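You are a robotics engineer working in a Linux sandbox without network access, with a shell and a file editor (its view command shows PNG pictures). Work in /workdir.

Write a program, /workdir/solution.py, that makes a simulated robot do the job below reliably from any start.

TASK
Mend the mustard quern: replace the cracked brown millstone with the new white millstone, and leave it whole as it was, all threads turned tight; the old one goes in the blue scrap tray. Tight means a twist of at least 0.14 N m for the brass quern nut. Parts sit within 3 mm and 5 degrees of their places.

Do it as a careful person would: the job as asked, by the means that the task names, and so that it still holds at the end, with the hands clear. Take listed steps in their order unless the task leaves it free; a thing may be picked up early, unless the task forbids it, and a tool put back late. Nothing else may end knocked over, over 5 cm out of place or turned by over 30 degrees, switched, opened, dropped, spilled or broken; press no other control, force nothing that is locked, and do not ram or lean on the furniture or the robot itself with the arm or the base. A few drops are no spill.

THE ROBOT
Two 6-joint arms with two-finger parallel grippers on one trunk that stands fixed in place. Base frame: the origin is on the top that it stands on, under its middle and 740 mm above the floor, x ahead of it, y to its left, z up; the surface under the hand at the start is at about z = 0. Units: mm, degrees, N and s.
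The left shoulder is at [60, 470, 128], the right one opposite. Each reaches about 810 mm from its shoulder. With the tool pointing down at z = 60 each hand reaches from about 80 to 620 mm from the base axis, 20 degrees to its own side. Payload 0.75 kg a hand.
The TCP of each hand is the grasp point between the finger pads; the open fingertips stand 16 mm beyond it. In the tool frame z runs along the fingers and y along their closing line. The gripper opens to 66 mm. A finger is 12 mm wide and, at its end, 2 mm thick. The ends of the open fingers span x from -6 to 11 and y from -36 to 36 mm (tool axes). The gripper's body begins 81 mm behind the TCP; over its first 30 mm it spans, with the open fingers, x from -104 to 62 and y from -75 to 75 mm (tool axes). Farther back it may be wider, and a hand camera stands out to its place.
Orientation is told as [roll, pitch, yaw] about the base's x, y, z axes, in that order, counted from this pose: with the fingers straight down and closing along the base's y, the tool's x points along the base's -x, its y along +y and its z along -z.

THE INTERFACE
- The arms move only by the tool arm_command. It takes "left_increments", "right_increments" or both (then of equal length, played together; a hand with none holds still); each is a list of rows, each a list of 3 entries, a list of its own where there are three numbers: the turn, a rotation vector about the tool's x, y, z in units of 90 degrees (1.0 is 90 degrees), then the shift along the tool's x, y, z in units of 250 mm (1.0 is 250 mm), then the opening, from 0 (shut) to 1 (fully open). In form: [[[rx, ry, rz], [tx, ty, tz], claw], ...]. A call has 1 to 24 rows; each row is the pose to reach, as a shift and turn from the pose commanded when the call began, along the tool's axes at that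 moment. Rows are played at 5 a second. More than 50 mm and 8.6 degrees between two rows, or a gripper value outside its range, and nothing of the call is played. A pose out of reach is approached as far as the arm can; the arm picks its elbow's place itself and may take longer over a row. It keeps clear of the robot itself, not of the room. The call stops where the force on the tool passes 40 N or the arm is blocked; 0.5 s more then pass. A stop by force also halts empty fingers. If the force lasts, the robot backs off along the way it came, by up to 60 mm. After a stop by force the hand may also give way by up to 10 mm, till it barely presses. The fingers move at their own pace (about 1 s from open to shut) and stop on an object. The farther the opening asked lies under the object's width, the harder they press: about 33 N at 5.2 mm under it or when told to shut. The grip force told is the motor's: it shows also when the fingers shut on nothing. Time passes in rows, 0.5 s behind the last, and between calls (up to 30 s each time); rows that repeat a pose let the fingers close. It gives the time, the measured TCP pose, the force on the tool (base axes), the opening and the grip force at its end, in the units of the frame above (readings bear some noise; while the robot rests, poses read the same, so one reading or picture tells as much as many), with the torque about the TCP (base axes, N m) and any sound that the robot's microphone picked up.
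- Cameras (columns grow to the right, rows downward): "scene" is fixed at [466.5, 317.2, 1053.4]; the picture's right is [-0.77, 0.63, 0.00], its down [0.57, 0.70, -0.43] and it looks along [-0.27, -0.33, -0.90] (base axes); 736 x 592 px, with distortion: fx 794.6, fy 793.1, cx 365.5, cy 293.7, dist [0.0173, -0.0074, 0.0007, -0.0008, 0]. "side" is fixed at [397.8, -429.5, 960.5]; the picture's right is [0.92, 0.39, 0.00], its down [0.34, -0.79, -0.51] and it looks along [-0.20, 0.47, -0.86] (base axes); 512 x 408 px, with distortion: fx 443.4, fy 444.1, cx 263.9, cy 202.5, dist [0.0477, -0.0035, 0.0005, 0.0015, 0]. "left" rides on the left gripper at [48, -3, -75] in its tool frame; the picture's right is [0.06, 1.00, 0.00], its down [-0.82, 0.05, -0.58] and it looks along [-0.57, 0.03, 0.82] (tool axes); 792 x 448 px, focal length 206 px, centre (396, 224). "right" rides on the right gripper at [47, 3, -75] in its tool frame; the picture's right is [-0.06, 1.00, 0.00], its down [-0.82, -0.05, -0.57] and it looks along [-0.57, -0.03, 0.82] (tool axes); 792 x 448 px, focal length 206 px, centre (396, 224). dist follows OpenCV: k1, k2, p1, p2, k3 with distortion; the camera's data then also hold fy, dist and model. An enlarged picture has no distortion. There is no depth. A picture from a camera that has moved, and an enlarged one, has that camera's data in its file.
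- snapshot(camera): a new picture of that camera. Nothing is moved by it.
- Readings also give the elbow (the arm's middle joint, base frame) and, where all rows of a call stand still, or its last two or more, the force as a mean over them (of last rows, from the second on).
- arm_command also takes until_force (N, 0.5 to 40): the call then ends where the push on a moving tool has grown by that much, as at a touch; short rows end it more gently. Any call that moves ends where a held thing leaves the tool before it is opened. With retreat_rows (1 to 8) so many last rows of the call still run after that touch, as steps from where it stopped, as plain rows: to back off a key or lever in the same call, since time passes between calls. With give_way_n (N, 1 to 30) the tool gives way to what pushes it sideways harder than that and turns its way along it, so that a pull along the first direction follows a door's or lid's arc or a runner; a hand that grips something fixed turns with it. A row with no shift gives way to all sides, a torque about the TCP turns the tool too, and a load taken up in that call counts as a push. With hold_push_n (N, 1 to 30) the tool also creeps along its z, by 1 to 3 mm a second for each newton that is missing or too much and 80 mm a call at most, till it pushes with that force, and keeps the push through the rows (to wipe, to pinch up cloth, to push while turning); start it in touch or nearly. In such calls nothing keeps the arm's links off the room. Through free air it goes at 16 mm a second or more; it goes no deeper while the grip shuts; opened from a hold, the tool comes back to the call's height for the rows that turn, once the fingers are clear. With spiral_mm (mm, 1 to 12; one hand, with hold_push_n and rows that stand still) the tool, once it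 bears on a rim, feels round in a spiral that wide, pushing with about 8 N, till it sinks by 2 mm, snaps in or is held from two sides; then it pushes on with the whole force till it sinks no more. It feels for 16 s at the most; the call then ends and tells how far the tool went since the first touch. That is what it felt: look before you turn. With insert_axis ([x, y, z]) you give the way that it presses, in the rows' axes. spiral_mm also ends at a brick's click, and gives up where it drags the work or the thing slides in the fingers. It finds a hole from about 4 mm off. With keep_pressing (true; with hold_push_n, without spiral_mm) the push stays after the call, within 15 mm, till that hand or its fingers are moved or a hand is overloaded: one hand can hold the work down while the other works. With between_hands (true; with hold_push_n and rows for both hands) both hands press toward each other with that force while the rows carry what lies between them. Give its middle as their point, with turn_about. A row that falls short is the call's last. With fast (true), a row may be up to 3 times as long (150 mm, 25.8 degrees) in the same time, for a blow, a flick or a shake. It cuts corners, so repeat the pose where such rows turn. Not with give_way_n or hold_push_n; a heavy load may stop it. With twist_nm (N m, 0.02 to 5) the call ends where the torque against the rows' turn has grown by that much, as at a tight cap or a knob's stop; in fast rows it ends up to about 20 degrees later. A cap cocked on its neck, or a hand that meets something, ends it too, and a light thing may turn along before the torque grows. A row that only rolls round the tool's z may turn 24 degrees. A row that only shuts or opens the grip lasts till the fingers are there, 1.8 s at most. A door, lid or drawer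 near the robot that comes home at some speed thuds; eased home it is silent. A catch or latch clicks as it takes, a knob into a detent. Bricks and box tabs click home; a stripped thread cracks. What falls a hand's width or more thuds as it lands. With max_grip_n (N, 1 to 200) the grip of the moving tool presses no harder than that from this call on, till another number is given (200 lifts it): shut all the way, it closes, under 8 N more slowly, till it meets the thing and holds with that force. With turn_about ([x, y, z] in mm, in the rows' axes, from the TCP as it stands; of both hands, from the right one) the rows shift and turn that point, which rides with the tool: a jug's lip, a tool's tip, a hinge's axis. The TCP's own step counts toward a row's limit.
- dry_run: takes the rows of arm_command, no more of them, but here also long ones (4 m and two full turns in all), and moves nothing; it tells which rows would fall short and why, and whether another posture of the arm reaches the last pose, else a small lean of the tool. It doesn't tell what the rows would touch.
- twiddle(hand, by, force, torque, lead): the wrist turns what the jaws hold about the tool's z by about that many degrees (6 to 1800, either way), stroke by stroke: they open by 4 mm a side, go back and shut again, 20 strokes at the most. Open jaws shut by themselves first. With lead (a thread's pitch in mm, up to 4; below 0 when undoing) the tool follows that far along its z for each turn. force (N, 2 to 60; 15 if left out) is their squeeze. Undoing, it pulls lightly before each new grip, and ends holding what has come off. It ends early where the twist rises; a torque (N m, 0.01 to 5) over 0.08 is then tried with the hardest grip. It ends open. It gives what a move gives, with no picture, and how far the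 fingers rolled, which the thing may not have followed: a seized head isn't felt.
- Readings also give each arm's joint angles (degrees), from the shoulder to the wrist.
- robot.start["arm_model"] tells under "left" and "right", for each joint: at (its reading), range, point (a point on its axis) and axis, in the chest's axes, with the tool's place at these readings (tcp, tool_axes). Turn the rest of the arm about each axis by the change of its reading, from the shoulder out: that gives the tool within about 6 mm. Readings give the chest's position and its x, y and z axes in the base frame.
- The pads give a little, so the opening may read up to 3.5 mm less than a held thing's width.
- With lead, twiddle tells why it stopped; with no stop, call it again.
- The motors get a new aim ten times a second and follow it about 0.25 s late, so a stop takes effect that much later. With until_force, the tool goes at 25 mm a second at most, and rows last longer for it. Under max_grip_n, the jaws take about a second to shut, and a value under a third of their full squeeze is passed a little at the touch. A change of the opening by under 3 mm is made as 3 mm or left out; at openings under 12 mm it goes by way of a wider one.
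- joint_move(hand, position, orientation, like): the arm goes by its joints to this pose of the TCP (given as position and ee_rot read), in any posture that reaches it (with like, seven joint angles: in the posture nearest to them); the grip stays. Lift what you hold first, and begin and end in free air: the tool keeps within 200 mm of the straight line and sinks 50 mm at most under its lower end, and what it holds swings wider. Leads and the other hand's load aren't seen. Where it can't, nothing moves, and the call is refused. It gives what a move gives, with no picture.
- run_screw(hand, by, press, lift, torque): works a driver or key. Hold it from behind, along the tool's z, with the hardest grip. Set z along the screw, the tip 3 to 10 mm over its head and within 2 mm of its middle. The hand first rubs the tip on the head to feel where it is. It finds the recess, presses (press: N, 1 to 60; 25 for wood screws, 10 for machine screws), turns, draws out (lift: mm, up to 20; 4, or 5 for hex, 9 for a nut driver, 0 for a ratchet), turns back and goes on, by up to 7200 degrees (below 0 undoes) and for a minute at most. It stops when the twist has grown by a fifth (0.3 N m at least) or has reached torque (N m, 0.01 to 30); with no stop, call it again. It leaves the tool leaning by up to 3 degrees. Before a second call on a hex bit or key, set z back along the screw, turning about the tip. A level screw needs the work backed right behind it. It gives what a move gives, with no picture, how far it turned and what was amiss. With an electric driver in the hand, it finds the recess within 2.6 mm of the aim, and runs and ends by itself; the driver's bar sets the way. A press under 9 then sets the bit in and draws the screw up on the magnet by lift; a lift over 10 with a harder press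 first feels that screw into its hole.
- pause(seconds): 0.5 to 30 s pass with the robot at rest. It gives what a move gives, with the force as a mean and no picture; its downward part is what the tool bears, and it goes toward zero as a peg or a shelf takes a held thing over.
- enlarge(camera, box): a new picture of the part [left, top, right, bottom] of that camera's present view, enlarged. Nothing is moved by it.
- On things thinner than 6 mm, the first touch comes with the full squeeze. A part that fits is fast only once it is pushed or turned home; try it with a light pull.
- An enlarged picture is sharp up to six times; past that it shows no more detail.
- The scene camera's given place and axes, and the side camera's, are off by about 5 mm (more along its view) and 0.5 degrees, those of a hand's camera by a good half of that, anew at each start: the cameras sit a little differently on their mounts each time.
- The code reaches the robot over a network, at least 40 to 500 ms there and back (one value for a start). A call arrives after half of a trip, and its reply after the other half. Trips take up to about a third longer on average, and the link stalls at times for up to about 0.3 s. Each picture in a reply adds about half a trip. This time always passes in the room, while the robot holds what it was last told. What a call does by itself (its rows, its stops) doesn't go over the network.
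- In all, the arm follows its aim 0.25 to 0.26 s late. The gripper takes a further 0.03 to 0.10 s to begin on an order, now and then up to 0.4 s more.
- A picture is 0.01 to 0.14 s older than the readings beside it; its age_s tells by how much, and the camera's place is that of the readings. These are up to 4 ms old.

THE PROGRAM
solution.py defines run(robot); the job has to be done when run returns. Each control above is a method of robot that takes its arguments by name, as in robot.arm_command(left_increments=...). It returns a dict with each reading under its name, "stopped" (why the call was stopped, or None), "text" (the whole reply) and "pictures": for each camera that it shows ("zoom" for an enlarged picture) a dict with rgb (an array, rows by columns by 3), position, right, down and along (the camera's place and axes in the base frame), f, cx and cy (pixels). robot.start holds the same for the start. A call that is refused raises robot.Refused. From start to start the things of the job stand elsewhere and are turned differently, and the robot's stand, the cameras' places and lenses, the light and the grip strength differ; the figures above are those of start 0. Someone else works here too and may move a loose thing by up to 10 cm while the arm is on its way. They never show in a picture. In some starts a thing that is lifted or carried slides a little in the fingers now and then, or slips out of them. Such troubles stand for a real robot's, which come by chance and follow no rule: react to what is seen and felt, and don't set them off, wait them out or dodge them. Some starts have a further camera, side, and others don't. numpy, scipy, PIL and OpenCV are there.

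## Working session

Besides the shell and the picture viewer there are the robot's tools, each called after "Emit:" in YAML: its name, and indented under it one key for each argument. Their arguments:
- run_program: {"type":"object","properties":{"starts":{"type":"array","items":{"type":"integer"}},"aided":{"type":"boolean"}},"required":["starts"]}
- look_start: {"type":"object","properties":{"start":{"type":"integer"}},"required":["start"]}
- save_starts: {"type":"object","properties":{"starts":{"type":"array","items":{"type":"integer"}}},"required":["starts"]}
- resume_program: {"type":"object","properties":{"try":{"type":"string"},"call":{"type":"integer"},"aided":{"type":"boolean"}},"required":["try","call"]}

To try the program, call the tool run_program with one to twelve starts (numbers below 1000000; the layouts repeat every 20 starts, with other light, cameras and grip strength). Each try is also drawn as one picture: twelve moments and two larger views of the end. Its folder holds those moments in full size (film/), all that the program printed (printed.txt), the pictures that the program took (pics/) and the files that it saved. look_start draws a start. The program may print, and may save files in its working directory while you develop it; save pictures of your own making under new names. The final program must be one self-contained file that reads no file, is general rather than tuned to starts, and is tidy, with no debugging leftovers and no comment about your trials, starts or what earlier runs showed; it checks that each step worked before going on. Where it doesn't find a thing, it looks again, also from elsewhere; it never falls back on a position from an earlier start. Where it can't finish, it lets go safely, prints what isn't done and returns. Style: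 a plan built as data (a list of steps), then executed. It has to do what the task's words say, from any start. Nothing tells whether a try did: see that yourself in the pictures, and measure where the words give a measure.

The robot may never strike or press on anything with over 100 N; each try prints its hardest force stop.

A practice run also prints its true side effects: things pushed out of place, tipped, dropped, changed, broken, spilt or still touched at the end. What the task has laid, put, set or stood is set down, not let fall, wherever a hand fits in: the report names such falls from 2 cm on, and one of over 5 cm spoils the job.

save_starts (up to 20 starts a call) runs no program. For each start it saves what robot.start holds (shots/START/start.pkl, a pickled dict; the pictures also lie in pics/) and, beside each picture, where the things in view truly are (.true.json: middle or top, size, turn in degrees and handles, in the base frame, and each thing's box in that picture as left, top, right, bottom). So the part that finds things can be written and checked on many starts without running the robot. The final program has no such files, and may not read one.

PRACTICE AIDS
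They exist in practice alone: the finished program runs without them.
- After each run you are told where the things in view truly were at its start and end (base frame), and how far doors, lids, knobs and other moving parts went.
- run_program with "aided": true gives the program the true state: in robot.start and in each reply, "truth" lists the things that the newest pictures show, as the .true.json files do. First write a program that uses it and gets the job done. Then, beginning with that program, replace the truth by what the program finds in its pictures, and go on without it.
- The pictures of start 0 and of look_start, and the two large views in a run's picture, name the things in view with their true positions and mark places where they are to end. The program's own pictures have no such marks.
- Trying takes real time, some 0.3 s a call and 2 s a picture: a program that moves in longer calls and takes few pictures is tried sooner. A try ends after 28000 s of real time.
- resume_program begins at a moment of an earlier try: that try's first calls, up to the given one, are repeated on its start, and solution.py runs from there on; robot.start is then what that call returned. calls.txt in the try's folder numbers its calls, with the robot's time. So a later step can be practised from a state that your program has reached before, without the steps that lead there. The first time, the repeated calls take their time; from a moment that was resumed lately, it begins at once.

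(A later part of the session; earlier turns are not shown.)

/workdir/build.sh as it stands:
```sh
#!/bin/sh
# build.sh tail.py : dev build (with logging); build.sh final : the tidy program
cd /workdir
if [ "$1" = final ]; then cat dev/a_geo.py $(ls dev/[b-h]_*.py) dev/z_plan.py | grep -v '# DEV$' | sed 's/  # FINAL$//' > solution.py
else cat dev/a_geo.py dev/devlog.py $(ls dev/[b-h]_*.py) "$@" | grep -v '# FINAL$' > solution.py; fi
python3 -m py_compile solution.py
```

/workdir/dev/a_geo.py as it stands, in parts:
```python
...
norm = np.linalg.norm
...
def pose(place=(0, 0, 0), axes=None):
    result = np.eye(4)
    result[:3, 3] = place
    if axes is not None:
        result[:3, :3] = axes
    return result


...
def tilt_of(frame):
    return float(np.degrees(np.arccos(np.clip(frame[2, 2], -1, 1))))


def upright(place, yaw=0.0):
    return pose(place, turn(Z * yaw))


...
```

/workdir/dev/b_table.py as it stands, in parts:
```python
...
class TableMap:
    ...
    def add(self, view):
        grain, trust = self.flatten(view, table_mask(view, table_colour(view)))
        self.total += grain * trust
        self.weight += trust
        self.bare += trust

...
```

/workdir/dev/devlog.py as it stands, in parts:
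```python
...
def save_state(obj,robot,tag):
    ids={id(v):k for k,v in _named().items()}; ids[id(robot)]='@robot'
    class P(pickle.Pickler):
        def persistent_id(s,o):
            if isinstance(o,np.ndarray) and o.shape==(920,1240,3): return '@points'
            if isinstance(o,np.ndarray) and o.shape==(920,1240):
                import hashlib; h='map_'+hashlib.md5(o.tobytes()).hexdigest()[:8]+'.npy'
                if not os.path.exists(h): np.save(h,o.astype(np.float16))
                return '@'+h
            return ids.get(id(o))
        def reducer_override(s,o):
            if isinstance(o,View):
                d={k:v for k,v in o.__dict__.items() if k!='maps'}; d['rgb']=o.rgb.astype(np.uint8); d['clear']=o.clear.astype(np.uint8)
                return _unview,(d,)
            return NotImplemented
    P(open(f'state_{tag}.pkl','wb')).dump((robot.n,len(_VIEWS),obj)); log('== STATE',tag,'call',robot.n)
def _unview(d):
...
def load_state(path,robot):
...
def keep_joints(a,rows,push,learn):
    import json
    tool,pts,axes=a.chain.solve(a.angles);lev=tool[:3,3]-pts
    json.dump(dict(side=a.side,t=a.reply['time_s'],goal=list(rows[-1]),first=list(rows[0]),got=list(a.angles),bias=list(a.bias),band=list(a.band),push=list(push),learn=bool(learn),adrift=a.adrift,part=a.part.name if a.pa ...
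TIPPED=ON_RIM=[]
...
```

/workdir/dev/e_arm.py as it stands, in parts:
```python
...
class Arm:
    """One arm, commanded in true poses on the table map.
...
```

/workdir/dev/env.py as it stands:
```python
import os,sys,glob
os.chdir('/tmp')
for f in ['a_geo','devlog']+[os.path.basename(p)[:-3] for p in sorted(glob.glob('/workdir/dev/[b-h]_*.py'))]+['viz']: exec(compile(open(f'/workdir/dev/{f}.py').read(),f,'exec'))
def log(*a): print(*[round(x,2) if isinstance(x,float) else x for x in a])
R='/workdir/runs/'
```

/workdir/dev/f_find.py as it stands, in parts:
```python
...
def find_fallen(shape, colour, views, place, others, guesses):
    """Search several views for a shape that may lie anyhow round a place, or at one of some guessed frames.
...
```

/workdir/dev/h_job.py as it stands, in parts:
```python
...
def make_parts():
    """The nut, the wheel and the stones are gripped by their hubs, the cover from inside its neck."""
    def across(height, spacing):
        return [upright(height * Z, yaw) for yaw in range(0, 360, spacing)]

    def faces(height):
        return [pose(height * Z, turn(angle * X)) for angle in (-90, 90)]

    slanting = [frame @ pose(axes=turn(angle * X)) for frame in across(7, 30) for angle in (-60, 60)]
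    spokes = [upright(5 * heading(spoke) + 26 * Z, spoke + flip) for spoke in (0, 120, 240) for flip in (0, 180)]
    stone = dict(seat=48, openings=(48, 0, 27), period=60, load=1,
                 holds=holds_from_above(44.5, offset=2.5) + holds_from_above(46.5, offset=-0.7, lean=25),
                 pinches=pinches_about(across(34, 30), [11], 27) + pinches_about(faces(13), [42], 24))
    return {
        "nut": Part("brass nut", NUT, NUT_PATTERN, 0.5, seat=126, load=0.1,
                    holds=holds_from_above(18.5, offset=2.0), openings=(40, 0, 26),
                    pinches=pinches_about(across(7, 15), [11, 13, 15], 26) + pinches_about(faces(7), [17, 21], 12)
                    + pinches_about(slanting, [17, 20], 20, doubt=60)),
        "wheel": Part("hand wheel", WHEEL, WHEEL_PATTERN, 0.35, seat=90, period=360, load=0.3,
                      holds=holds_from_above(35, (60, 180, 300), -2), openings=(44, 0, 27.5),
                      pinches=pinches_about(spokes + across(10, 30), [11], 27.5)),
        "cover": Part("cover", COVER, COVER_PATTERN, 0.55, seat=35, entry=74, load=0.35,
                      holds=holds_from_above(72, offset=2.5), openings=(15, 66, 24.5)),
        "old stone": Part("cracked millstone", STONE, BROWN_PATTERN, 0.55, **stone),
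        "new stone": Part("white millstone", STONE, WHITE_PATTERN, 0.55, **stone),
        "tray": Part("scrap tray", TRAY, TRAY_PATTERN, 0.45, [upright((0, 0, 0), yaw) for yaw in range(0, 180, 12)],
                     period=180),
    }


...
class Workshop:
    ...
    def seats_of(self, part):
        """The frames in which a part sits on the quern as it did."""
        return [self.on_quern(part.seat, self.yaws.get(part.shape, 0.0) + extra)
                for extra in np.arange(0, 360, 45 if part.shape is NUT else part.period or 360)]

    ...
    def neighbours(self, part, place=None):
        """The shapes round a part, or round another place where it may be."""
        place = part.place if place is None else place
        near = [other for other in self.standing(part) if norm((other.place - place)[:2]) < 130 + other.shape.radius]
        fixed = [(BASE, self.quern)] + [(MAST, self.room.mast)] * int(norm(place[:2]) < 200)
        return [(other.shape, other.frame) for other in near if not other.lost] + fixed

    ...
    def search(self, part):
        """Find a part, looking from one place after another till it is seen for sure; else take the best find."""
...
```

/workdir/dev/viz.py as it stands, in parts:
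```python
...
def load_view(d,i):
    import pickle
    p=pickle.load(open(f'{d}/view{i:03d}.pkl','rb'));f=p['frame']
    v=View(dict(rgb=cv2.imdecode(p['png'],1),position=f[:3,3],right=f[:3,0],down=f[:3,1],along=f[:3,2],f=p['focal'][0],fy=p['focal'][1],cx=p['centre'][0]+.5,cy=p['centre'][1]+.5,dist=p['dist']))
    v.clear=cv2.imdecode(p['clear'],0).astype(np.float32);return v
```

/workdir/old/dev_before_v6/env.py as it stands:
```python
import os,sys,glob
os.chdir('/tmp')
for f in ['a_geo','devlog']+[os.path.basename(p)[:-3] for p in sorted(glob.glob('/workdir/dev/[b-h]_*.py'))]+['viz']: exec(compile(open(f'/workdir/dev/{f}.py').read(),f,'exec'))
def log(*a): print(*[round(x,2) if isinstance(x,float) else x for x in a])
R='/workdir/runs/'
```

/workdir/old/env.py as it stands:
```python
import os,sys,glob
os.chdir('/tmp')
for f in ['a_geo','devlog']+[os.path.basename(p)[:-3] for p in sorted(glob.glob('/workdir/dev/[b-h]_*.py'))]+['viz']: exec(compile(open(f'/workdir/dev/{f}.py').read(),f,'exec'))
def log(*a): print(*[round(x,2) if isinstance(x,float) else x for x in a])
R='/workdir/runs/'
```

```bash
cd /workdir && cat > /tmp/t3.py <<'EOF'
exec(open('/workdir/dev/env.py').read())
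import re
cv2.setNumThreads(1)
def log(*a): pass
events=[]
for p in sorted(glob.glob(R+'0[5-8]*/log.txt')):
    d=os.path.dirname(p); L=open(p).read().split('\n'); state=None; seen=set()
    for i,l in enumerate(L):
        if l.startswith('== STATE'): state=l.split()[2]
        m=re.match(r'  lies (.*) \[([^\]]*)\] ([\d.]+)',l)
        if not m or not state: continue
        j=i-1; vs=[]
        while not L[j].startswith(('  spot','  trace','==','!!!','  lies')):
            if L[j].startswith('  view'): vs.append(int(L[j].split()[1]))
            j-=1
        key=L[i+1]
        if key in seen or len(vs)<2: continue
        seen.add(key)
        events.append((d,state,m[1],np.array(m[2].split(),float),float(m[3]),sorted(vs),L[i+1]))
k=int(sys.argv[1])
print(len(events),flush=True)
real=sunken
for d,state,name,place,tilt,vs,tr in events[k::2]:
    try:
        shop,_=load_state(f'{d}/state_{state}.pkl',None)
        for o in shop.parts.values(): o.__dict__.setdefault('lost',False)
        if not hasattr(shop.room,'mast'): shop.room.mast=pose()
        part=next(p for p in shop.parts.values() if p.name==name)
        views=[load_view(d,i) for i in vs]; others=shop.neighbours(part,place)
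        guess=shop.seats_of(part)[0] if norm(place[:2]-shop.quern[:2,3])<60 else upright(place*[1,1,0])
        rec=[]
        def sunken(shape,frame,others):
            s=real(shape,frame,others); rec.append((frame,s)); return s
        MER=[]
        def log(*a): MER.append(a)
        f,m=find_fallen(part.shape,part.colour,views,place,others,[guess])
        tag={'brass nut':'NUT','hand wheel':'WHL','cover':'COV','cracked millstone':'OLD','white millstone':'NEW'}[name]
        t=re.search(tag+r' [^|]*',tr)
        print(os.path.basename(d),name,'old',place.round(0),round(tilt),'new',f[:3,3].round(0),round(tilt_of(f)),'merit %.1f sunk %.2f'%(m,real(part.shape,f,others)),'true',t and t[0],'CHANGED' if abs(tilt_of(f)-tilt)>15 and not(name=='brass nut' and abs(180-tilt_of(f)-tilt)<15) else '',flush=True)
    except Exception as e: print(os.path.basename(d),'ERR',repr(e)[:80],flush=True)
EOF
export OMP_NUM_THREADS=1 OPENBLAS_NUM_THREADS=1; (timeout 560 python3 /tmp/t3.py 0 > /tmp/t3a.txt 2>&1 &); timeout 560 python3 /tmp/t3.py 1 > /tmp/t3b.txt 2>&1; sleep 5; cat /tmp/t3a.txt /tmp/t3b.txt | sort | cut -c1-190
```

```text
050_start300 brass nut old [ 378. -333.   -0.] 3 new [ 378. -333.   -0.] 4 merit 12.1 sunk 0.00 true NUT 384,-326,7 y157 t0  
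050_start300 brass nut old [209. -78. 122.] 86 new [209. -77. 122.] 86 merit 8.3 sunk 0.00 true NUT 211,-66,124 y179 t86  
050_start300 hand wheel old [  87. -275.    8.] 37 new [  87. -275.    8.] 37 merit 17.4 sunk 0.00 true WHL 72,-268,34 y141 t36  
050_start300 hand wheel old [ 240. -298.   -1.] 1 new [ 240. -298.   -1.] 1 merit 18.1 sunk 0.00 true WHL 244,-295,32 y-97 t0  
050_start301 hand wheel old [ 501. -419.   -0.] 2 new [ 501. -419.   -0.] 2 merit 14.8 sunk 0.00 true WHL 499,-428,32 y-60 t0  
050_start301 hand wheel old [244. -69. 111.] 24 new [244. -69. 111.] 24 merit 11.3 sunk 0.00 true WHL 251,-78,140 y-84 t23  
050_start302 white millstone old [297. 199.  -0.] 0 new [297. 199.  -0.] 0 merit 16.7 sunk 0.00 true NEW 294,199,21 y-170 t0  
050_start303 brass nut old [ -19. -240.    0.] 4 new [ -19. -240.    0.] 4 merit 13.1 sunk 0.00 true NUT -26,-245,7 y-38 t0  
050_start303 brass nut old [ -20. -236.   -0.] 3 new [ -20. -236.   -0.] 3 merit 13.0 sunk 0.00 true NUT -26,-241,7 y23 t0  
050_start303 brass nut old [ -26. -242.   12.] 89 new [ -14. -239.   11.] 82 merit 7.8 sunk 0.00 true NUT -26,-244,13 y-72 t90  
050_start303 brass nut old [ -27. -242.   12.] 98 new [ -25. -241.   13.] 90 merit 10.1 sunk 0.00 true NUT -25,-244,13 y106 t90  
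050_start303 brass nut old [ -29. -242.   -1.] 2 new [ -30. -242.   -1.] 0 merit 12.7 sunk 0.00 true None 
050_start303 brass nut old [168.  51. 110.] 8 new [168.  51. 110.] 7 merit 9.9 sunk 0.00 true NUT 161,50,118 y-66 t0  
050_start304 hand wheel old [ 360. -438.   -1.] 1 new [ 360. -438.   -1.] 1 merit 17.0 sunk 0.00 true WHL 360,-436,32 y-125 t0  
050_start304 hand wheel old [ 402. -252.    8.] 37 new [ 402. -252.    8.] 37 merit 18.4 sunk 0.00 true WHL 420,-257,34 y-50 t36  
050_start304 hand wheel old [ 406. -245.   45.] 162 new [ 406. -245.   45.] 162 merit 18.4 sunk 0.00 true WHL 398,-235,18 y134 t163  
050_start304 hand wheel old [323. -97.  45.] 161 new [323. -97.  45.] 161 merit 18.2 sunk 0.00 true WHL 316,-85,18 y111 t162  
050_start305 brass nut old [ 158. -240.    0.] 1 new [ 158. -240.    0.] 1 merit 12.2 sunk 0.00 true NUT 166,-250,7 y-9 t0  
050_start305 brass nut old [ 166. -245.   12.] 90 new [ 153. -239.   12.] 90 merit 10.8 sunk 0.00 true NUT 167,-252,13 y67 t90  
050_start305 brass nut old [ 204. -402.   12.] 90 new [ 204. -402.   12.] 90 merit 9.7 sunk 0.00 true NUT 219,-416,13 y-112 t90  
050_start305 brass nut old [ 281. -404.   -1.] 1 new [ 281. -404.   -1.] 1 merit 12.9 sunk 0.00 true NUT 290,-416,7 y-36 t180  
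050_start306 brass nut old [429. 165.   0.] 4 new [429. 165.   0.] 4 merit 11.8 sunk 0.00 true NUT 428,162,7 y36 t0  
050_start306 hand wheel old [ 243. -109.    9.] 38 new [ 243. -109.    9.] 38 merit 16.0 sunk 0.00 true WHL 234,-96,34 y123 t37  
050_start306 hand wheel old [ 280. -201.   -1.] 1 new [ 280. -201.   -1.] 1 merit 14.8 sunk 0.00 true WHL 279,-208,32 y163 t0  
050_start306 hand wheel old [ 294. -148.    9.] 37 new [ 294. -148.    9.] 37 merit 14.9 sunk 0.00 true WHL 301,-137,34 y135 t36  
050_start307 hand wheel old [220. 181.   8.] 36 new [220. 181.   8.] 36 merit 16.3 sunk 0.00 true WHL 223,187,34 y100 t36  
050_start307 hand wheel old [380. 200.  -0.] 1 new [380. 200.  -0.] 1 merit 18.8 sunk 0.00 true WHL 379,187,32 y0 t0  
050_start308 white millstone old [  39. -220.    1.] 1 new [  39. -220.    1.] 1 merit 14.5 sunk 0.00 true NEW 39,-211,21 y-90 t0  
050_start308 white millstone old [ -48. -170.    0.] 1 new [ -48. -170.    0.] 1 merit 16.2 sunk 0.00 true NEW -47,-161,21 y-95 t0  
050_start308 white millstone old [234.  53.  28.] 35 new [234.  53.  28.] 35 merit 15.7 sunk 0.00 true NEW 245,67,45 y-28 t34  
050_start309 brass nut old [-128.  200.   -4.] 76 new [-128.  233.   -7.] 76 merit 2.3 sunk 1.00 true NUT 198,-44,122 y-67 t117  
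050_start310 hand wheel old [291. 321.   9.] 37 new [291. 321.   9.] 37 merit 16.9 sunk 0.00 true WHL 273,315,34 y-118 t36  
050_start310 hand wheel old [301. 359.   0.] 1 new [301. 359.   0.] 1 merit 17.7 sunk 0.00 true WHL 298,365,32 y-180 t0  
050_start310 hand wheel old [305. 367.  47.] 162 new [305. 367.  47.] 162 merit 17.9 sunk 0.00 true WHL 296,364,18 y-135 t163  
050_start310 hand wheel old [402. 188.  48.] 162 new [402. 188.  48.] 162 merit 16.8 sunk 0.00 true WHL 410,200,19 y59 t162  
050_start311 brass nut old [ 421. -259.   -0.] 2 new [ 421. -259.   -0.] 3 merit 12.6 sunk 0.00 true NUT 419,-262,7 y-25 t0  
050_start311 brass nut old [ 422. -239.   -0.] 3 new [ 422. -239.   -0.] 3 merit 12.7 sunk 0.00 true NUT 421,-242,7 y-25 t180  
050_start311 brass nut old [ 425. -265.   13.] 89 new [ 425. -265.   13.] 90 merit 9.3 sunk 0.00 true NUT 423,-261,13 y0 t90  
050_start311 brass nut old [300. -82. 112.] 26 new [300. -82. 112.] 27 merit 11.8 sunk 0.00 true NUT 297,-84,118 y90 t151  
051_start309 brass nut old [ -79. -217.   -0.] 1 new [ -79. -216.   -0.] 3 merit 12.6 sunk 0.00 true None 
051_start309 brass nut old [ 421. -282.    0.] 2 new [ 421. -282.    0.] 2 merit 12.6 sunk 0.00 true NUT 417,-287,7 y128 t0  
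051_start309 brass nut old [ 424. -287.   12.] 91 new [ 424. -287.   12.] 91 merit 9.0 sunk 0.00 true NUT 419,-284,13 y-171 t90  
057_start151 cracked millstone old [ 238. -281.   44.] 179 new [ 238. -281.   44.] 179 merit 9.1 sunk 0.00 true OLD 241,-283,25 y53 t180  
058_start325 cover old [340. -12.  -0.] 0 new [340. -12.  -0.] 0 merit 15.2 sunk 0.00 true COV 335,-27,38 y59 t0  
058_start326 brass nut old [125.  30. 135.] 2 new [125.  30. 135.] 2 merit 11.8 sunk 0.00 true NUT 132,30,141 y-168 t0  
058_start326 cover old [302. -36.   1.] 0 new [302. -36.   1.] 0 merit 18.5 sunk 0.00 true COV 308,-35,38 y60 t0  
058_start326 white millstone old [125.  31.  49.] 0 new [125.  31.  49.] 0 merit 16.0 sunk 0.00 true NEW 132,31,69 y93 t0  
058_start327 cover old [381. 160.  -1.] 0 new [381. 160.  -1.] 0 merit 15.4 sunk 0.00 true COV 390,167,38 y91 t0  
058_start327 cover old [381. 160.  -1.] 0 new [381. 160.  -1.] 0 merit 15.8 sunk 0.00 true COV 389,167,38 y91 t0  
058_start327 cover old [383. 158.  -1.] 1 new [383. 158.  -1.] 1 merit 15.4 sunk 0.00 true COV 392,165,38 y91 t0  
058_start327 cover old [383. 158.  -1.] 1 new [383. 158.  -1.] 1 merit 15.5 sunk 0.00 true COV 391,165,38 y91 t0  
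058_start327 cover old [383. 159.  -1.] 1 new [383. 159.  -1.] 1 merit 15.8 sunk 0.00 true COV 391,166,38 y90 t0  
058_start327 cover old [383. 160.  -1.] 0 new [383. 160.  -1.] 0 merit 16.1 sunk 0.00 true COV 391,166,38 y91 t0  
058_start327 cover old [384. 158.  -1.] 0 new [384. 158.  -1.] 0 merit 15.8 sunk 0.00 true COV 393,164,38 y91 t0  
058_start327 cover old [384. 158.  -1.] 0 new [384. 158.  -1.] 1 merit 15.9 sunk 0.00 true COV 393,165,38 y91 t0  
058_start328 hand wheel old [ 83. 139.   9.] 36 new [ 83. 139.   9.] 36 merit 18.8 sunk 0.00 true WHL 75,124,34 y-134 t36  
058_start328 hand wheel old [-22. 219.   0.] 1 new [-22. 219.   0.] 1 merit 18.9 sunk 0.00 true WHL -23,221,32 y-32 t0  
059_start343 brass nut old [ 98. 221.   0.] 3 new [ 98. 221.   0.] 3 merit 11.6 sunk 0.00 true NUT 95,227,7 y-83 t0  
059_start343 cracked millstone old [170.  16.  46.] 1 new [170.  16.  46.] 1 merit 15.2 sunk 0.00 true OLD 168,21,69 y-90 t0  
060_start352 cover old [418. 220.   1.] 0 new [418. 220.   1.] 0 merit 18.2 sunk 0.00 true COV 420,230,38 y120 t0  
060_start352 cover old [418. 221.   1.] 0 new [418. 221.   1.] 0 merit 18.3 sunk 0.00 true COV 420,232,38 y120 t0  
060_start352 cover old [419. 220.   1.] 0 new [419. 220.   1.] 0 merit 18.0 sunk 0.00 true COV 420,231,38 y120 t0  
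060_start357 hand wheel old [143. -17.  90.] 0 new [143. -17.  90.] 0 merit 14.8 sunk 0.00 true WHL 132,-19,122 y95 t0  
061_start360 hand wheel old [ 300. -492.    8.] 37 new [ 300. -492.    8.] 37 merit 15.5 sunk 0.00 true WHL 297,-487,34 y124 t36  
061_start360 hand wheel old [ 341. -479.   -1.] 1 new [ 341. -479.   -1.] 1 merit 15.3 sunk 0.00 true WHL 341,-493,32 y113 t0  
061_start360 hand wheel old [ 361. -400.   -1.] 1 new [ 361. -400.   -1.] 1 merit 15.5 sunk 0.00 true WHL 361,-413,32 y120 t0  
061_start360 hand wheel old [ 419. -213.    8.] 37 new [ 419. -213.    8.] 37 merit 17.5 sunk 0.00 true WHL 412,-207,34 y87 t36  
061_start364 cover old [ 440. -280.    1.] 0 new [ 440. -280.    1.] 0 merit 17.6 sunk 0.00 true COV 439,-273,38 y60 t0  
061_start364 cover old [ 440. -280.    1.] 0 new [ 440. -280.    1.] 0 merit 17.6 sunk 0.00 true COV 439,-273,38 y60 t0  
061_start364 white millstone old [ -15. -135.   -0.] 0 new [ -15. -135.   -0.] 0 merit 16.9 sunk 0.00 true NEW -16,-131,21 y100 t0  
061_start366 brass nut old [259. 163.   0.] 5 new [259. 163.   0.] 5 merit 13.0 sunk 0.00 true NUT 264,161,7 y32 t0  
116
116
```

```bash
cd /workdir && pkill -f t3.py; ./build.sh dev/z_plan.py && echo /workdir/runs/081_start471/state_c254.pkl >> dev/resume.txt
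```

```text
(no output)
```

Emit:
resume_program:
  try: "081_start471"
  call: 254
  aided: true

```text
start 471: the program ran to its end; ended at 816 s after 49 calls; force stops 0; side effects: none; picture: runs/083_start471/film.png
truly, at the start (base frame, mm): new white millstone middle [212.0, 221.0, 21.0], turned -50.0 degrees; yellow stone cover middle [268.0, -80.0, 73.0], turned -90.0 degrees; red hand wheel middle [268.0, -81.0, 122.0], turned -90.0 degrees; brass quern nut middle [268.0, -80.0, 133.0], turned -90.0 degrees; cracked brown millstone middle [268.0, -80.0, 69.0], turned -90.0 degrees; quern scrap top [230.0, -239.0, 4.0], turned -95.0 degrees; blue scrap tray middle [230.0, -239.0, 15.0], turned -95.0 degrees; quern leaflet middle [565.0, -31.0, 133.0], turned -76.0 degrees
truly, at the end (base frame, mm): new white millstone middle [268.0, -80.0, 69.0], turned -114.0 degrees; yellow stone cover middle [7.0, -233.0, 38.0], turned -60.0 degrees; red hand wheel middle [288.0, -492.0, 32.0], turned -159.0 degrees; brass quern nut middle [409.0, -210.0, 7.0], turned -125.0 degrees; cracked brown millstone middle [230.0, -239.0, 25.0], turned -120.0 degrees; quern scrap top [225.0, -238.0, 4.0], turned -94.0 degrees; blue scrap tray middle [225.0, -238.0, 15.0], turned -94.0 degrees
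put the white millstone on: the white millstone slipped out of the fingers
put the white millstone on: Object of type bool is not JSON serializable
put the white millstone on: Object of type bool is not JSON serializable
put the white millstone on: Object of type bool is not JSON serializable
put the white millstone on: Object of type bool is not JSON serializable
put the white millstone on: Object of type bool is not JSON serializable
put the white millstone on: Object of type bool is not JSON serializable
put the white millstone on: Object of type bool is not JSON serializable
put the white millstone on: Object of type bool is not JSON serializable
put the white millstone on: Object of type bool is not JSON serializable
Not done: put the white millstone on; put the cover back; put the hand wheel back; start the nut on its thread; turn the nut tight; take the hands away
```

```bash
cd /workdir && sed -i 's/adrift=a.adrift,/adrift=bool(a.adrift),/' dev/devlog.py && ./build.sh dev/z_plan.py && grep -v "  view\|  spot" runs/083_start471/log.txt | cut -c1-250 | sed '/TROUBLE/q'
```

```text
##### put the white millstone on
  route 6 0 (0, 0, 0) 18.0
  resync [ -4.58  -0.26 -16.99] [-3.12  2.86 -1.78] True True
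  trace None
  route 0 0 (0, 0, 0) 18.0
  look right news [-0.66  0.53 -0.21 -0.1  -0.14  0.06] 4.36 [242.     0.69   0.37   0.49] rest [-0.1   0.15 -0.05] [-0.04 -0.07  0.05]
  route 0 0 (0, 0, 0) 18.0
  look right news [-0.75  0.19 -0.53 -0.02 -0.16  0.08] 4.47 [388.     0.97   0.47   0.53] rest [-0.06  0.17 -0.34] [-0.04 -0.05  0.08]
  route 0 0 (0, 0, 0) 18.0
  look right news [-0.45  0.37  0.4  -0.09 -0.05  0.05] 1.45 [328.     0.91   0.44   0.49] rest [-0.12 -0.02  0.1 ] [-0.03  0.01  0.05]
  route 0 0 (0, 0, 0) 18.0
  look right news [-0.16 -0.29 -0.08 -0.05 -0.01  0.05] 1.28 [470.     0.93   0.41   0.54] rest [-0.08 -0.31 -0.08] [-0.05 -0.    0.05]
    fallen? [282. -88.  71.] t3 merit 8.1 share 0.76
    fallen? [282. -88.  71.] t3 merit 8.0 share 0.76
    fallen? [282. -88.  71.] t3 merit 8.0 share 0.76
    fallen? [282. -88.  71.] t3 merit 8.0 share 0.76
  lies white millstone [282.59 -88.32  49.83] 2.91 mounted True askew False
  TRUTH NEW 268,-80,69 y-110 t0 | COV 7,-233,38 y-60 t0 | WHL 288,-492,32 y-159 t0 | NUT 409,-210,7 y-125 t0 | OLD 230,-239,25 y-120 t0 |
  route 0 2 (0, 0, 0) 18.0
  look right news [ 0.55 -0.02 -0.27 -0.06 -0.01  0.05] 2.87 [262.     0.96   0.42   0.61] rest [ 0.39 -0.08 -0.27] [-0.05 -0.04  0.04]
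  examine white millstone [282.03 -87.9   48.88] 7.42 0.0 0.82
    settle 762.2 [-0.32 -1.19  0.68] [-0.2   0.1  -0.29] F [-0.1  0.  -0.5] b [-0.38  0.08 -1.27  0.14  0.57 -0.09]
  look right news [ 0.5   0.02 -0.07 -0.04 -0.03  0.05] 1.99 [186.     0.99   0.47   0.63] rest [ 0.38  0.01 -0.07] [-0.03 -0.06  0.04]
  reach white millstone [281.94 -87.84  48.41] 0.76
    settle 766.1 [ 0.1  -0.38  0.41] [ 0.   -0.04 -0.16] F [ 1.1  1.5 -0.4] b [-0.37  0.12 -1.29  0.16  0.56 -0.16]
  reach white millstone [282.12 -87.73  48.41] 0.84
gripped 768.6 tool [283.61 -86.06  93.22] w 26.4 33.3 F [0.4 1.  0. ] [0.09, -0.11, 0.04] 
  TRUTH NEW 268,-80,69 y-110 t0 | COV 7,-233,38 y-60 t0 | WHL 288,-492,32 y-159 t0 | NUT 409,-210,7 y-125 t0 | OLD 230,-239,25 y-120 t0 |
    held 772.2 z 157 true-est [ -15.    7. -109.] tilt 0 1 w 0.0
  STOP 772.2 tool [284.06 -85.18 201.56] w 0.0 26.2 F [-0.4  0.4 -3.2] [0.07, -0.04, -0.01] stopped in row 13 (right hand): the held thing left the tool; the commanded pose is now the measured one stopped in row 13 (right hand): the held thing left t
!!! TROUBLE the white millstone slipped out of the fingers 
```

Emit:
resume_program:
  try: "081_start471"
  call: 254
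  aided: true

```text
start 471: the program ran to its end; ended at 1132 s after 161 calls; force stops 0; side effects: none; picture: runs/084_start471/film.png
truly, at the start (base frame, mm): new white millstone middle [212.0, 221.0, 21.0], turned -50.0 degrees; yellow stone cover middle [268.0, -80.0, 73.0], turned -90.0 degrees; red hand wheel middle [268.0, -81.0, 122.0], turned -90.0 degrees; brass quern nut middle [268.0, -80.0, 133.0], turned -90.0 degrees; cracked brown millstone middle [268.0, -80.0, 69.0], turned -90.0 degrees; quern scrap top [230.0, -239.0, 4.0], turned -95.0 degrees; blue scrap tray middle [230.0, -239.0, 15.0], turned -95.0 degrees; quern leaflet middle [565.0, -31.0, 133.0], turned -76.0 degrees
truly, at the end (base frame, mm): new white millstone middle [268.0, -80.0, 69.0], turned -92.0 degrees; yellow stone cover middle [267.0, -81.0, 73.0], turned -89.0 degrees; red hand wheel middle [267.0, -81.0, 122.0], turned -91.0 degrees; brass quern nut middle [268.0, -80.0, 133.0], turned -126.0 degrees; cracked brown millstone middle [230.0, -239.0, 25.0], turned -120.0 degrees; quern scrap top [225.0, -238.0, 4.0], turned -94.0 degrees; blue scrap tray middle [225.0, -238.0, 15.0], turned -94.0 degrees
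The quern is mended.
```

Emit:
run_program:
  starts: [471,151,51]
  aided: true

```text
start 471: the program ran to its end; ended at 864 s after 339 calls; force stops 1, the hardest at 40 N; side effects: none; picture: runs/085_start471/film.png
truly, at the start (base frame, mm): new white millstone middle [212.0, 221.0, 21.0], turned -50.0 degrees; yellow stone cover middle [268.0, -80.0, 73.0], turned -90.0 degrees; red hand wheel middle [268.0, -81.0, 122.0], turned -90.0 degrees; brass quern nut middle [268.0, -80.0, 133.0], turned -90.0 degrees; cracked brown millstone middle [268.0, -80.0, 69.0], turned -90.0 degrees; quern scrap top [230.0, -239.0, 4.0], turned -95.0 degrees; blue scrap tray middle [230.0, -239.0, 15.0], turned -95.0 degrees; quern leaflet middle [565.0, -31.0, 133.0], turned -76.0 degrees
truly, at the end (base frame, mm): new white millstone middle [268.0, -80.0, 69.0], turned -91.0 degrees; yellow stone cover middle [269.0, -79.0, 73.0], turned -90.0 degrees; red hand wheel middle [268.0, -81.0, 122.0], turned -89.0 degrees; brass quern nut middle [268.0, -80.0, 133.0], turned -150.0 degrees; cracked brown millstone middle [229.0, -239.0, 25.0], turned -119.0 degrees; quern scrap top [230.0, -238.0, 4.0], turned -95.0 degrees; blue scrap tray middle [230.0, -238.0, 15.0], turned -95.0 degrees
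put the cracked millstone in the scrap tray: the cracked millstone slipped out of the fingers
The quern is mended.

start 151: the program ran to its end; ended at 779 s after 355 calls; force stops 0; side effects: none; picture: runs/085_start151/film.png
truly, at the start (base frame, mm): new white millstone middle [212.0, 221.0, 21.0], turned -50.0 degrees; yellow stone cover middle [268.0, -80.0, 73.0], turned -90.0 degrees; red hand wheel middle [268.0, -81.0, 122.0], turned -90.0 degrees; brass quern nut middle [268.0, -80.0, 133.0], turned -90.0 degrees; cracked brown millstone middle [268.0, -80.0, 69.0], turned -90.0 degrees; quern scrap top [230.0, -239.0, 4.0], turned -95.0 degrees; blue scrap tray middle [230.0, -239.0, 15.0], turned -95.0 degrees; quern leaflet middle [565.0, -31.0, 133.0], turned -76.0 degrees
truly, at the end (base frame, mm): new white millstone middle [268.0, -80.0, 69.0], turned -31.0 degrees; yellow stone cover middle [268.0, -79.0, 73.0], turned -91.0 degrees; red hand wheel middle [268.0, -82.0, 122.0], turned -90.0 degrees; brass quern nut middle [268.0, -80.0, 133.0], turned 179.0 degrees; cracked brown millstone middle [230.0, -240.0, 25.0], turned -120.0 degrees; quern scrap top [230.0, -239.0, 4.0], turned -95.0 degrees; blue scrap tray middle [230.0, -239.0, 15.0], turned -95.0 degrees
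take the hand wheel off: the hand wheel slipped out of the fingers
The quern is mended.

start 51: the program ran to its end; ended at 696 s after 327 calls; force stops 2, the hardest at 44 N; side effects: none; picture: runs/085_start51/film.png
truly, at the start (base frame, mm): new white millstone middle [212.0, 221.0, 21.0], turned -50.0 degrees; yellow stone cover middle [268.0, -80.0, 73.0], turned -90.0 degrees; red hand wheel middle [268.0, -81.0, 122.0], turned -90.0 degrees; brass quern nut middle [268.0, -80.0, 133.0], turned -90.0 degrees; cracked brown millstone middle [268.0, -80.0, 69.0], turned -90.0 degrees; quern scrap top [230.0, -239.0, 4.0], turned -95.0 degrees; blue scrap tray middle [230.0, -239.0, 15.0], turned -95.0 degrees; quern leaflet middle [565.0, -31.0, 133.0], turned -76.0 degrees
truly, at the end (base frame, mm): new white millstone middle [268.0, -81.0, 69.0], turned -90.0 degrees; yellow stone cover middle [269.0, -79.0, 73.0], turned -90.0 degrees; red hand wheel middle [269.0, -81.0, 122.0], turned -90.0 degrees; brass quern nut middle [268.0, -80.0, 133.0], turned -40.0 degrees; cracked brown millstone middle [231.0, -241.0, 25.0], turned -120.0 degrees; quern scrap top [230.0, -239.0, 4.0], turned -95.0 degrees; blue scrap tray middle [230.0, -239.0, 15.0], turned -95.0 degrees
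put the white millstone on: the white millstone did not go on
The quern is mended.
```

```bash
cd /workdir
for s in 471 151 51; do echo "== $s"; grep -n "resync\|STOP\|TROUBLE" runs/085_start$s/log.txt | cut -c1-260; done; L=runs/085_start51/log.txt; n=$(grep -n "##### put the white" $L | cut -d: -f1); sed -n "$n,+110p" $L | grep -v "  view\|  spot\|route" | cut -c1-220 | sed '/TROUBLE/q'
```

```text
== 471
5:  resync [  1.4    4.73 -21.5 ] [-4.24 -2.82 -0.45] False True
215:  STOP 316.6 tool [284.34 -82.91 173.74] w 0.0 25.6 F [ 0.8  0.7 -2.7] [0.1, -0.11, -0.01] stopped in row 9 (right hand): the held thing left the tool; the commanded pose is now the measured one stopped in row 9 (right hand): the held thing left the tool; 
216:!!! TROUBLE the cracked millstone slipped out of the fingers 
220:  resync [ 1.37 -0.8  -1.04] [-0.58  0.48 -0.33] True False
293:  resync [-1.9   0.33 -1.96] [ 0.4   0.19 -0.08] True False
526:  STOP 699.2 tool [280.76 -87.06 154.2 ] w 26.7 33.0 F [-1.  -1.9 -3.4] [0.22, -0.12, -0.03] stopped in row 6 (right hand): the force on the tool passed its limit at 40 N (the readings are from after the stop); the commanded pose is now the measured one st
540:  resync [ 0.56  0.73 -1.4 ] [-0.25  0.01  0.1 ] True False
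571:  STOP 822.6 tool [280.57 -86.72 147.16] w 25.7 32.8 F [-2.5 -1.3  0.2] [-0.05, -0.15, -0.14] stopped in row 19 (right hand): the torque grew by the amount asked; the commanded pose is now the measured one stops so far: 1, the hardest at 40 N stopped in ro
576:  resync [-0.08 -0.07 -2.71] [-0.25  0.18  0.69] True False
== 151
5:  resync [  2.09   3.12 -21.37] [-4.05 -2.93 -0.25] False True
140:  STOP 201.9 tool [ 383.95 -208.13  143.28] w 0.0 23.5 F [-0.2 -0.8  0.2] [0.05, 0.03, -0.01] stopped in row 15 (right hand): the held thing left the tool; the commanded pose is now the measured one heard: thud stopped in row 15 (right hand): the held thin
141:!!! TROUBLE the hand wheel slipped out of the fingers 
145:  resync [0.39 1.96 1.11] [-0.05  0.02  0.25] True False
329:  resync [-3.68 -0.12 -2.67] [0.25 0.5  0.11] True False
586:  STOP 762.4 tool [264.98 -78.87 144.64] w 25.1 32.9 F [-1.3 -1.7 -0.4] [0.04, -0.07, -0.22] stopped in row 16 (right hand): the torque grew by the amount asked; the commanded pose is now the measured one stopped in row 16 (right hand): the torque grew by 
591:  resync [ 0.22 -0.47 -1.85] [-0.19  0.1   1.7 ] True False
== 51
5:  resync [ 0.52  3.01 -8.15] [-2.07 -1.42 -0.05] False True
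248:  resync [-3.06 -1.25 -1.74] [ 0.2   0.58 -0.29] True False
293:  STOP 340.6 tool [273.3  -72.54 155.02] w 25.6 32.2 F [ 0.2 -0.3 -2.3] [-0.19, -0.15, 0.05] stopped in row 24 (left hand): the force on the tool passed its limit at 44 N (the readings are from after the stop); the commanded pose is now the measured one st
300:  resync [  1.06  -0.51 -18.64] [1.99 0.65 0.15] True True
311:  resync [-0.12  1.69 -4.28] [ 0.24 -0.05  0.07] True False
320:!!! TROUBLE the white millstone did not go on 
527:  STOP 563.5 tool [270.7  -72.89 154.98] w 25.8 31.8 F [ 0.6 -0.8 -1.7] [0.1, -0.01, 0.01] stopped in row 13 (right hand): the force on the tool passed its limit at 40 N (the readings are from after the stop); the commanded pose is now the measured one sto
542:  resync [ 0.1  -1.06 -1.58] [-0.64  0.25  0.08] True False
573:  STOP 677.2 tool [270.8  -73.4  147.32] w 25.1 32.2 F [-0.5  0.3  1.3] [-0.02, -0.02, -0.26] stopped in row 15 (right hand): the torque grew by the amount asked; the commanded pose is now the measured one stops so far: 2, the hardest at 44 N stopped in ro
578:  resync [ 0.45  0.01 -0.51] [-0.15 -0.2   1.29] True False
##### put the white millstone on
  resync [-3.06 -1.25 -1.74] [ 0.2   0.58 -0.29] True False
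  look left news [13.96 20.83  3.13  1.05  3.33  5.85] 10.66 [179.     1.     0.51   0.78] rest [0.01 0.02 0.01] [-0.    0.01  0.  ]
  examine white millstone [216.36 232.83   0.96] 9.84 0.0 0.99
  look left news [-0.92  1.22  0.93 -0.36  0.83  0.05] 9.99 [207.     1.     0.37   0.78] rest [-0.28  0.1   0.08] [-0.03  0.05  0.02]
  examine white millstone [215.93 233.09   1.56] 9.92 0.0 0.98
  look left news [-0.22  0.26  0.17 -0.05  0.06  0.02] 0.98 [201.     1.     0.32   0.78] rest [-0.14  0.11  0.06] [-0.02  0.03  0.01]
  examine white millstone [215.88 233.02   1.5 ] 9.96 0.0 0.99
    settle 310.8 [-0.55 -0.73 -1.64] [ 0.12 -0.01 -0.12] F [-0.1 -2.9 -0.8] b [ 0.16  0.18  0.01 -0.32 -0.09  0.41]
  look left news [-0.29  0.18  0.03 -0.06  0.08 -0.08] 1.56 [153.     0.99   0.38   0.79] rest [-0.21 -0.06 -0.03] [-0.04  0.05 -0.04]
  reach white millstone [215.92 233.12   1.14] 0.98
    settle 313.6 [ 1.76  1.47 -0.06] [-0.07 -0.04  0.06] F [ 0.  -0.8 -1.7] b [-0.08  0.28 -0.11 -0.36  0.05  0.27]
    settle 315.2 [ 0.75  1.55 -0.94] [0.06 0.24 0.25] F [-0.7  1.4 -1.8] b [-0.28  0.28 -0.19 -0.21  0.13  0.12]
    settle 316.7 [-0.01  0.33 -0.24] [-0.09 -0.17  0.07] F [ 1.2  0.  -1.3] b [-0.23  0.3  -0.27 -0.42  0.18  0.4 ]
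  reach white millstone [216.06 232.9    1.33] 0.98
gripped 318.4 tool [214.85 233.24  47.29] w 26.6 31.4 F [-0.3 -1.3  0.7] [-0.02, 0.06, -0.01] 
  TRUTH NEW 212,221,21 y-49 t0 | COV 19,-247,38 y-60 t0 | WHL 416,-367,32 y-149 t0 | NUT 417,-225,7 y-125 t0 | OLD 231,-241,25 y-120 t0 |
    held 320.4 z 33 true-est [ -4. -11.  -2.] tilt 0 0 w 26.6
  look left news [-0.03  0.04  0.17 -0.05  0.08 -0.01] 0.5 [130.     1.     0.35   0.79] rest [-0.04 -0.04 -0.06] [-0.02  0.04 -0.02]
  in hand white millstone [18.7   0.2  42.27] [-0.28  0.35  0.  ] 0.97
    held 326.5 z 165 true-est [  1. -10.  -2.] tilt 1 1 w 26.6
    held 327.4 z 165 true-est [  1. -10.  -2.] tilt 1 1 w 26.6
  look left news [ 4.66 -0.82 -0.33  0.09 -0.06  0.2 ] 3.27 [85.    0.98  0.36  0.71] rest [ 0.09  0.01 -0.  ] [0.01 0.02 0.04]
  in hand white millstone [18.82  0.02 41.95] [-0.9  -0.56 -0.  ] 0.98
    held 330.0 z 149 true-est [ -4. -10.  -1.] tilt 0 0 w 26.6
    held 332.0 z 142 true-est [-5. -9. -1.] tilt 0 0 w 26.6
    settle 332.0 [-0.22  0.2   0.21] [ 0.08 -0.01 -0.01] F [-1.7  5.2 -6.4] b [-0.01  1.01 -0.19 -0.18 -0.01  0.11]
over 332.0 tool [271.14 -71.68 188.3 ] w 26.6 32.0 F [-1.7  5.2 -6.4] [-0.12, -0.02, 0.0] 
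  TRUTH NEW 267,-81,162 y-90 t0 | COV 19,-247,38 y-60 t0 | WHL 416,-367,32 y-149 t0 | NUT 417,-225,7 y-125 t0 | OLD 231,-241,25 y-120 t0 |
    held 335.1 z 130 true-est [-5. -9. -2.] tilt 3 0 w 25.6
lowered 127.7 335.1 tool [271.94 -71.64 175.78] w 25.6 31.7 F [-1.8  4.  -6.2] [-0.14, -0.08, -0.04] 
  TRUTH NEW 268,-81,149 y-84 t3 | COV 19,-247,38 y-60 t0 | WHL 416,-367,32 y-149 t0 | NUT 417,-225,7 y-125 t0 | OLD 231,-241,25 y-120 t0 |
    held 340.6 z 109 true-est [-6. -7. -0.] tilt 4 3 w 25.6
  STOP 340.6 tool [273.3  -72.54 155.02] w 25.6 32.2 F [ 0.2 -0.3 -2.3] [-0.19, -0.15, 0.05] stopped in row 24 (left hand): the force on the tool passed its limit at 44 N (the readings are from after the stop); the comma
  look left news [-0.71 -0.49  0.35  0.05 -0.01 -0.01] 1.42 [82.    0.99  0.41  0.69] rest [-0.15 -0.12  0.07] [ 0.01  0.01 -0.02]
  in hand white millstone [23.46  0.29 37.99] [ 3.45  1.6  -0.06] 0.96
lowered 108.7 340.6 tool [272.38 -73.35 155.41] w 25.6 32.2 F [ 0.2 -0.3 -2.3] [-0.19, -0.15, 0.05] stopped in row 24 (left hand): the force on the tool passed its limit at 44 N (the readings are from after the stop); th
  TRUTH NEW 268,-81,130 y-84 t4 | COV 19,-247,38 y-60 t0 | WHL 416,-367,32 y-149 t0 | NUT 417,-225,7 y-125 t0 | OLD 231,-241,25 y-120 t0 |
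    held 343.3 z 108 true-est [ -4. -10.  -2.] tilt 1 2 w 25.6
  resync [  1.06  -0.51 -18.64] [1.99 0.65 0.15] True True
    held 345.3 z 109 true-est [ -4. -10.  -2.] tilt 0 1 w 25.6
    held 350.8 z 109 true-est [-4. -9. -1.] tilt 1 0 w 25.6
    held 356.2 z 67 true-est [ -5. -10.  -2.] tilt 1 1 w 25.6
    held 357.4 z 66 true-est [-5. -9. -1.] tilt 0 1 w 25.6
  look left news [ 0.1  -0.03 -0.32 -0.14  0.17 -0.21] 6.63 [88.    0.96  0.36  0.68] rest [-0.33 -0.15 -0.08] [-0.08  0.1  -0.12]
  in hand white millstone [23.85  0.17 37.87] [-0.51 -0.08 -0.  ] 0.95
lowered 63.7 357.4 tool [271.98 -70.98 110.55] w 25.6 32.3 F [-0.7  5.  -4.9] [-0.16, -0.03, 0.0]  stops so far: 1, the hardest at 44 N
  TRUTH NEW 268,-80,86 y-90 t0 | COV 19,-247,38 y-60 t0 | WHL 416,-367,32 y-149 t0 | NUT 417,-225,7 y-125 t0 | OLD 231,-241,25 y-120 t0 |
    held 360.3 z 77 true-est [-4. -9. -1.] tilt 0 0 w 25.6
  resync [-0.12  1.69 -4.28] [ 0.24 -0.05  0.07] True False
    held 363.0 z 77 true-est [ -5. -10.  -1.] tilt 0 0 w 25.6
    held 368.4 z 71 true-est [ -5. -10.  -1.] tilt 0 0 w 25.6
    held 371.3 z 65 true-est [ -4. -10.  -1.] tilt 0 1 w 25.6
  look left news [ 0.03 -0.06 -0.18 -0.1   0.14 -0.17] 4.46 [91.    1.    0.41  0.68] rest [-0.33 -0.17 -0.06] [-0.06  0.09 -0.1 ]
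  in hand white millstone [24.07  0.11 37.73] [-0.31 -0.23 -0.  ] 0.96
lowered 62.8 371.3 tool [271.6  -71.73 109.66] w 25.6 31.8 F [ 0.1  0.7 -4.4] [0.07, 0.05, 0.05]  stops so far: 1, the hardest at 44 N
  TRUTH NEW 268,-81,85 y-90 t0 | COV 19,-247,38 y-60 t0 | WHL 416,-367,32 y-149 t0 | NUT 417,-225,7 y-125 t0 | OLD 231,-241,25 y-120 t0 |
!!! TROUBLE the white millstone did not go on 
```

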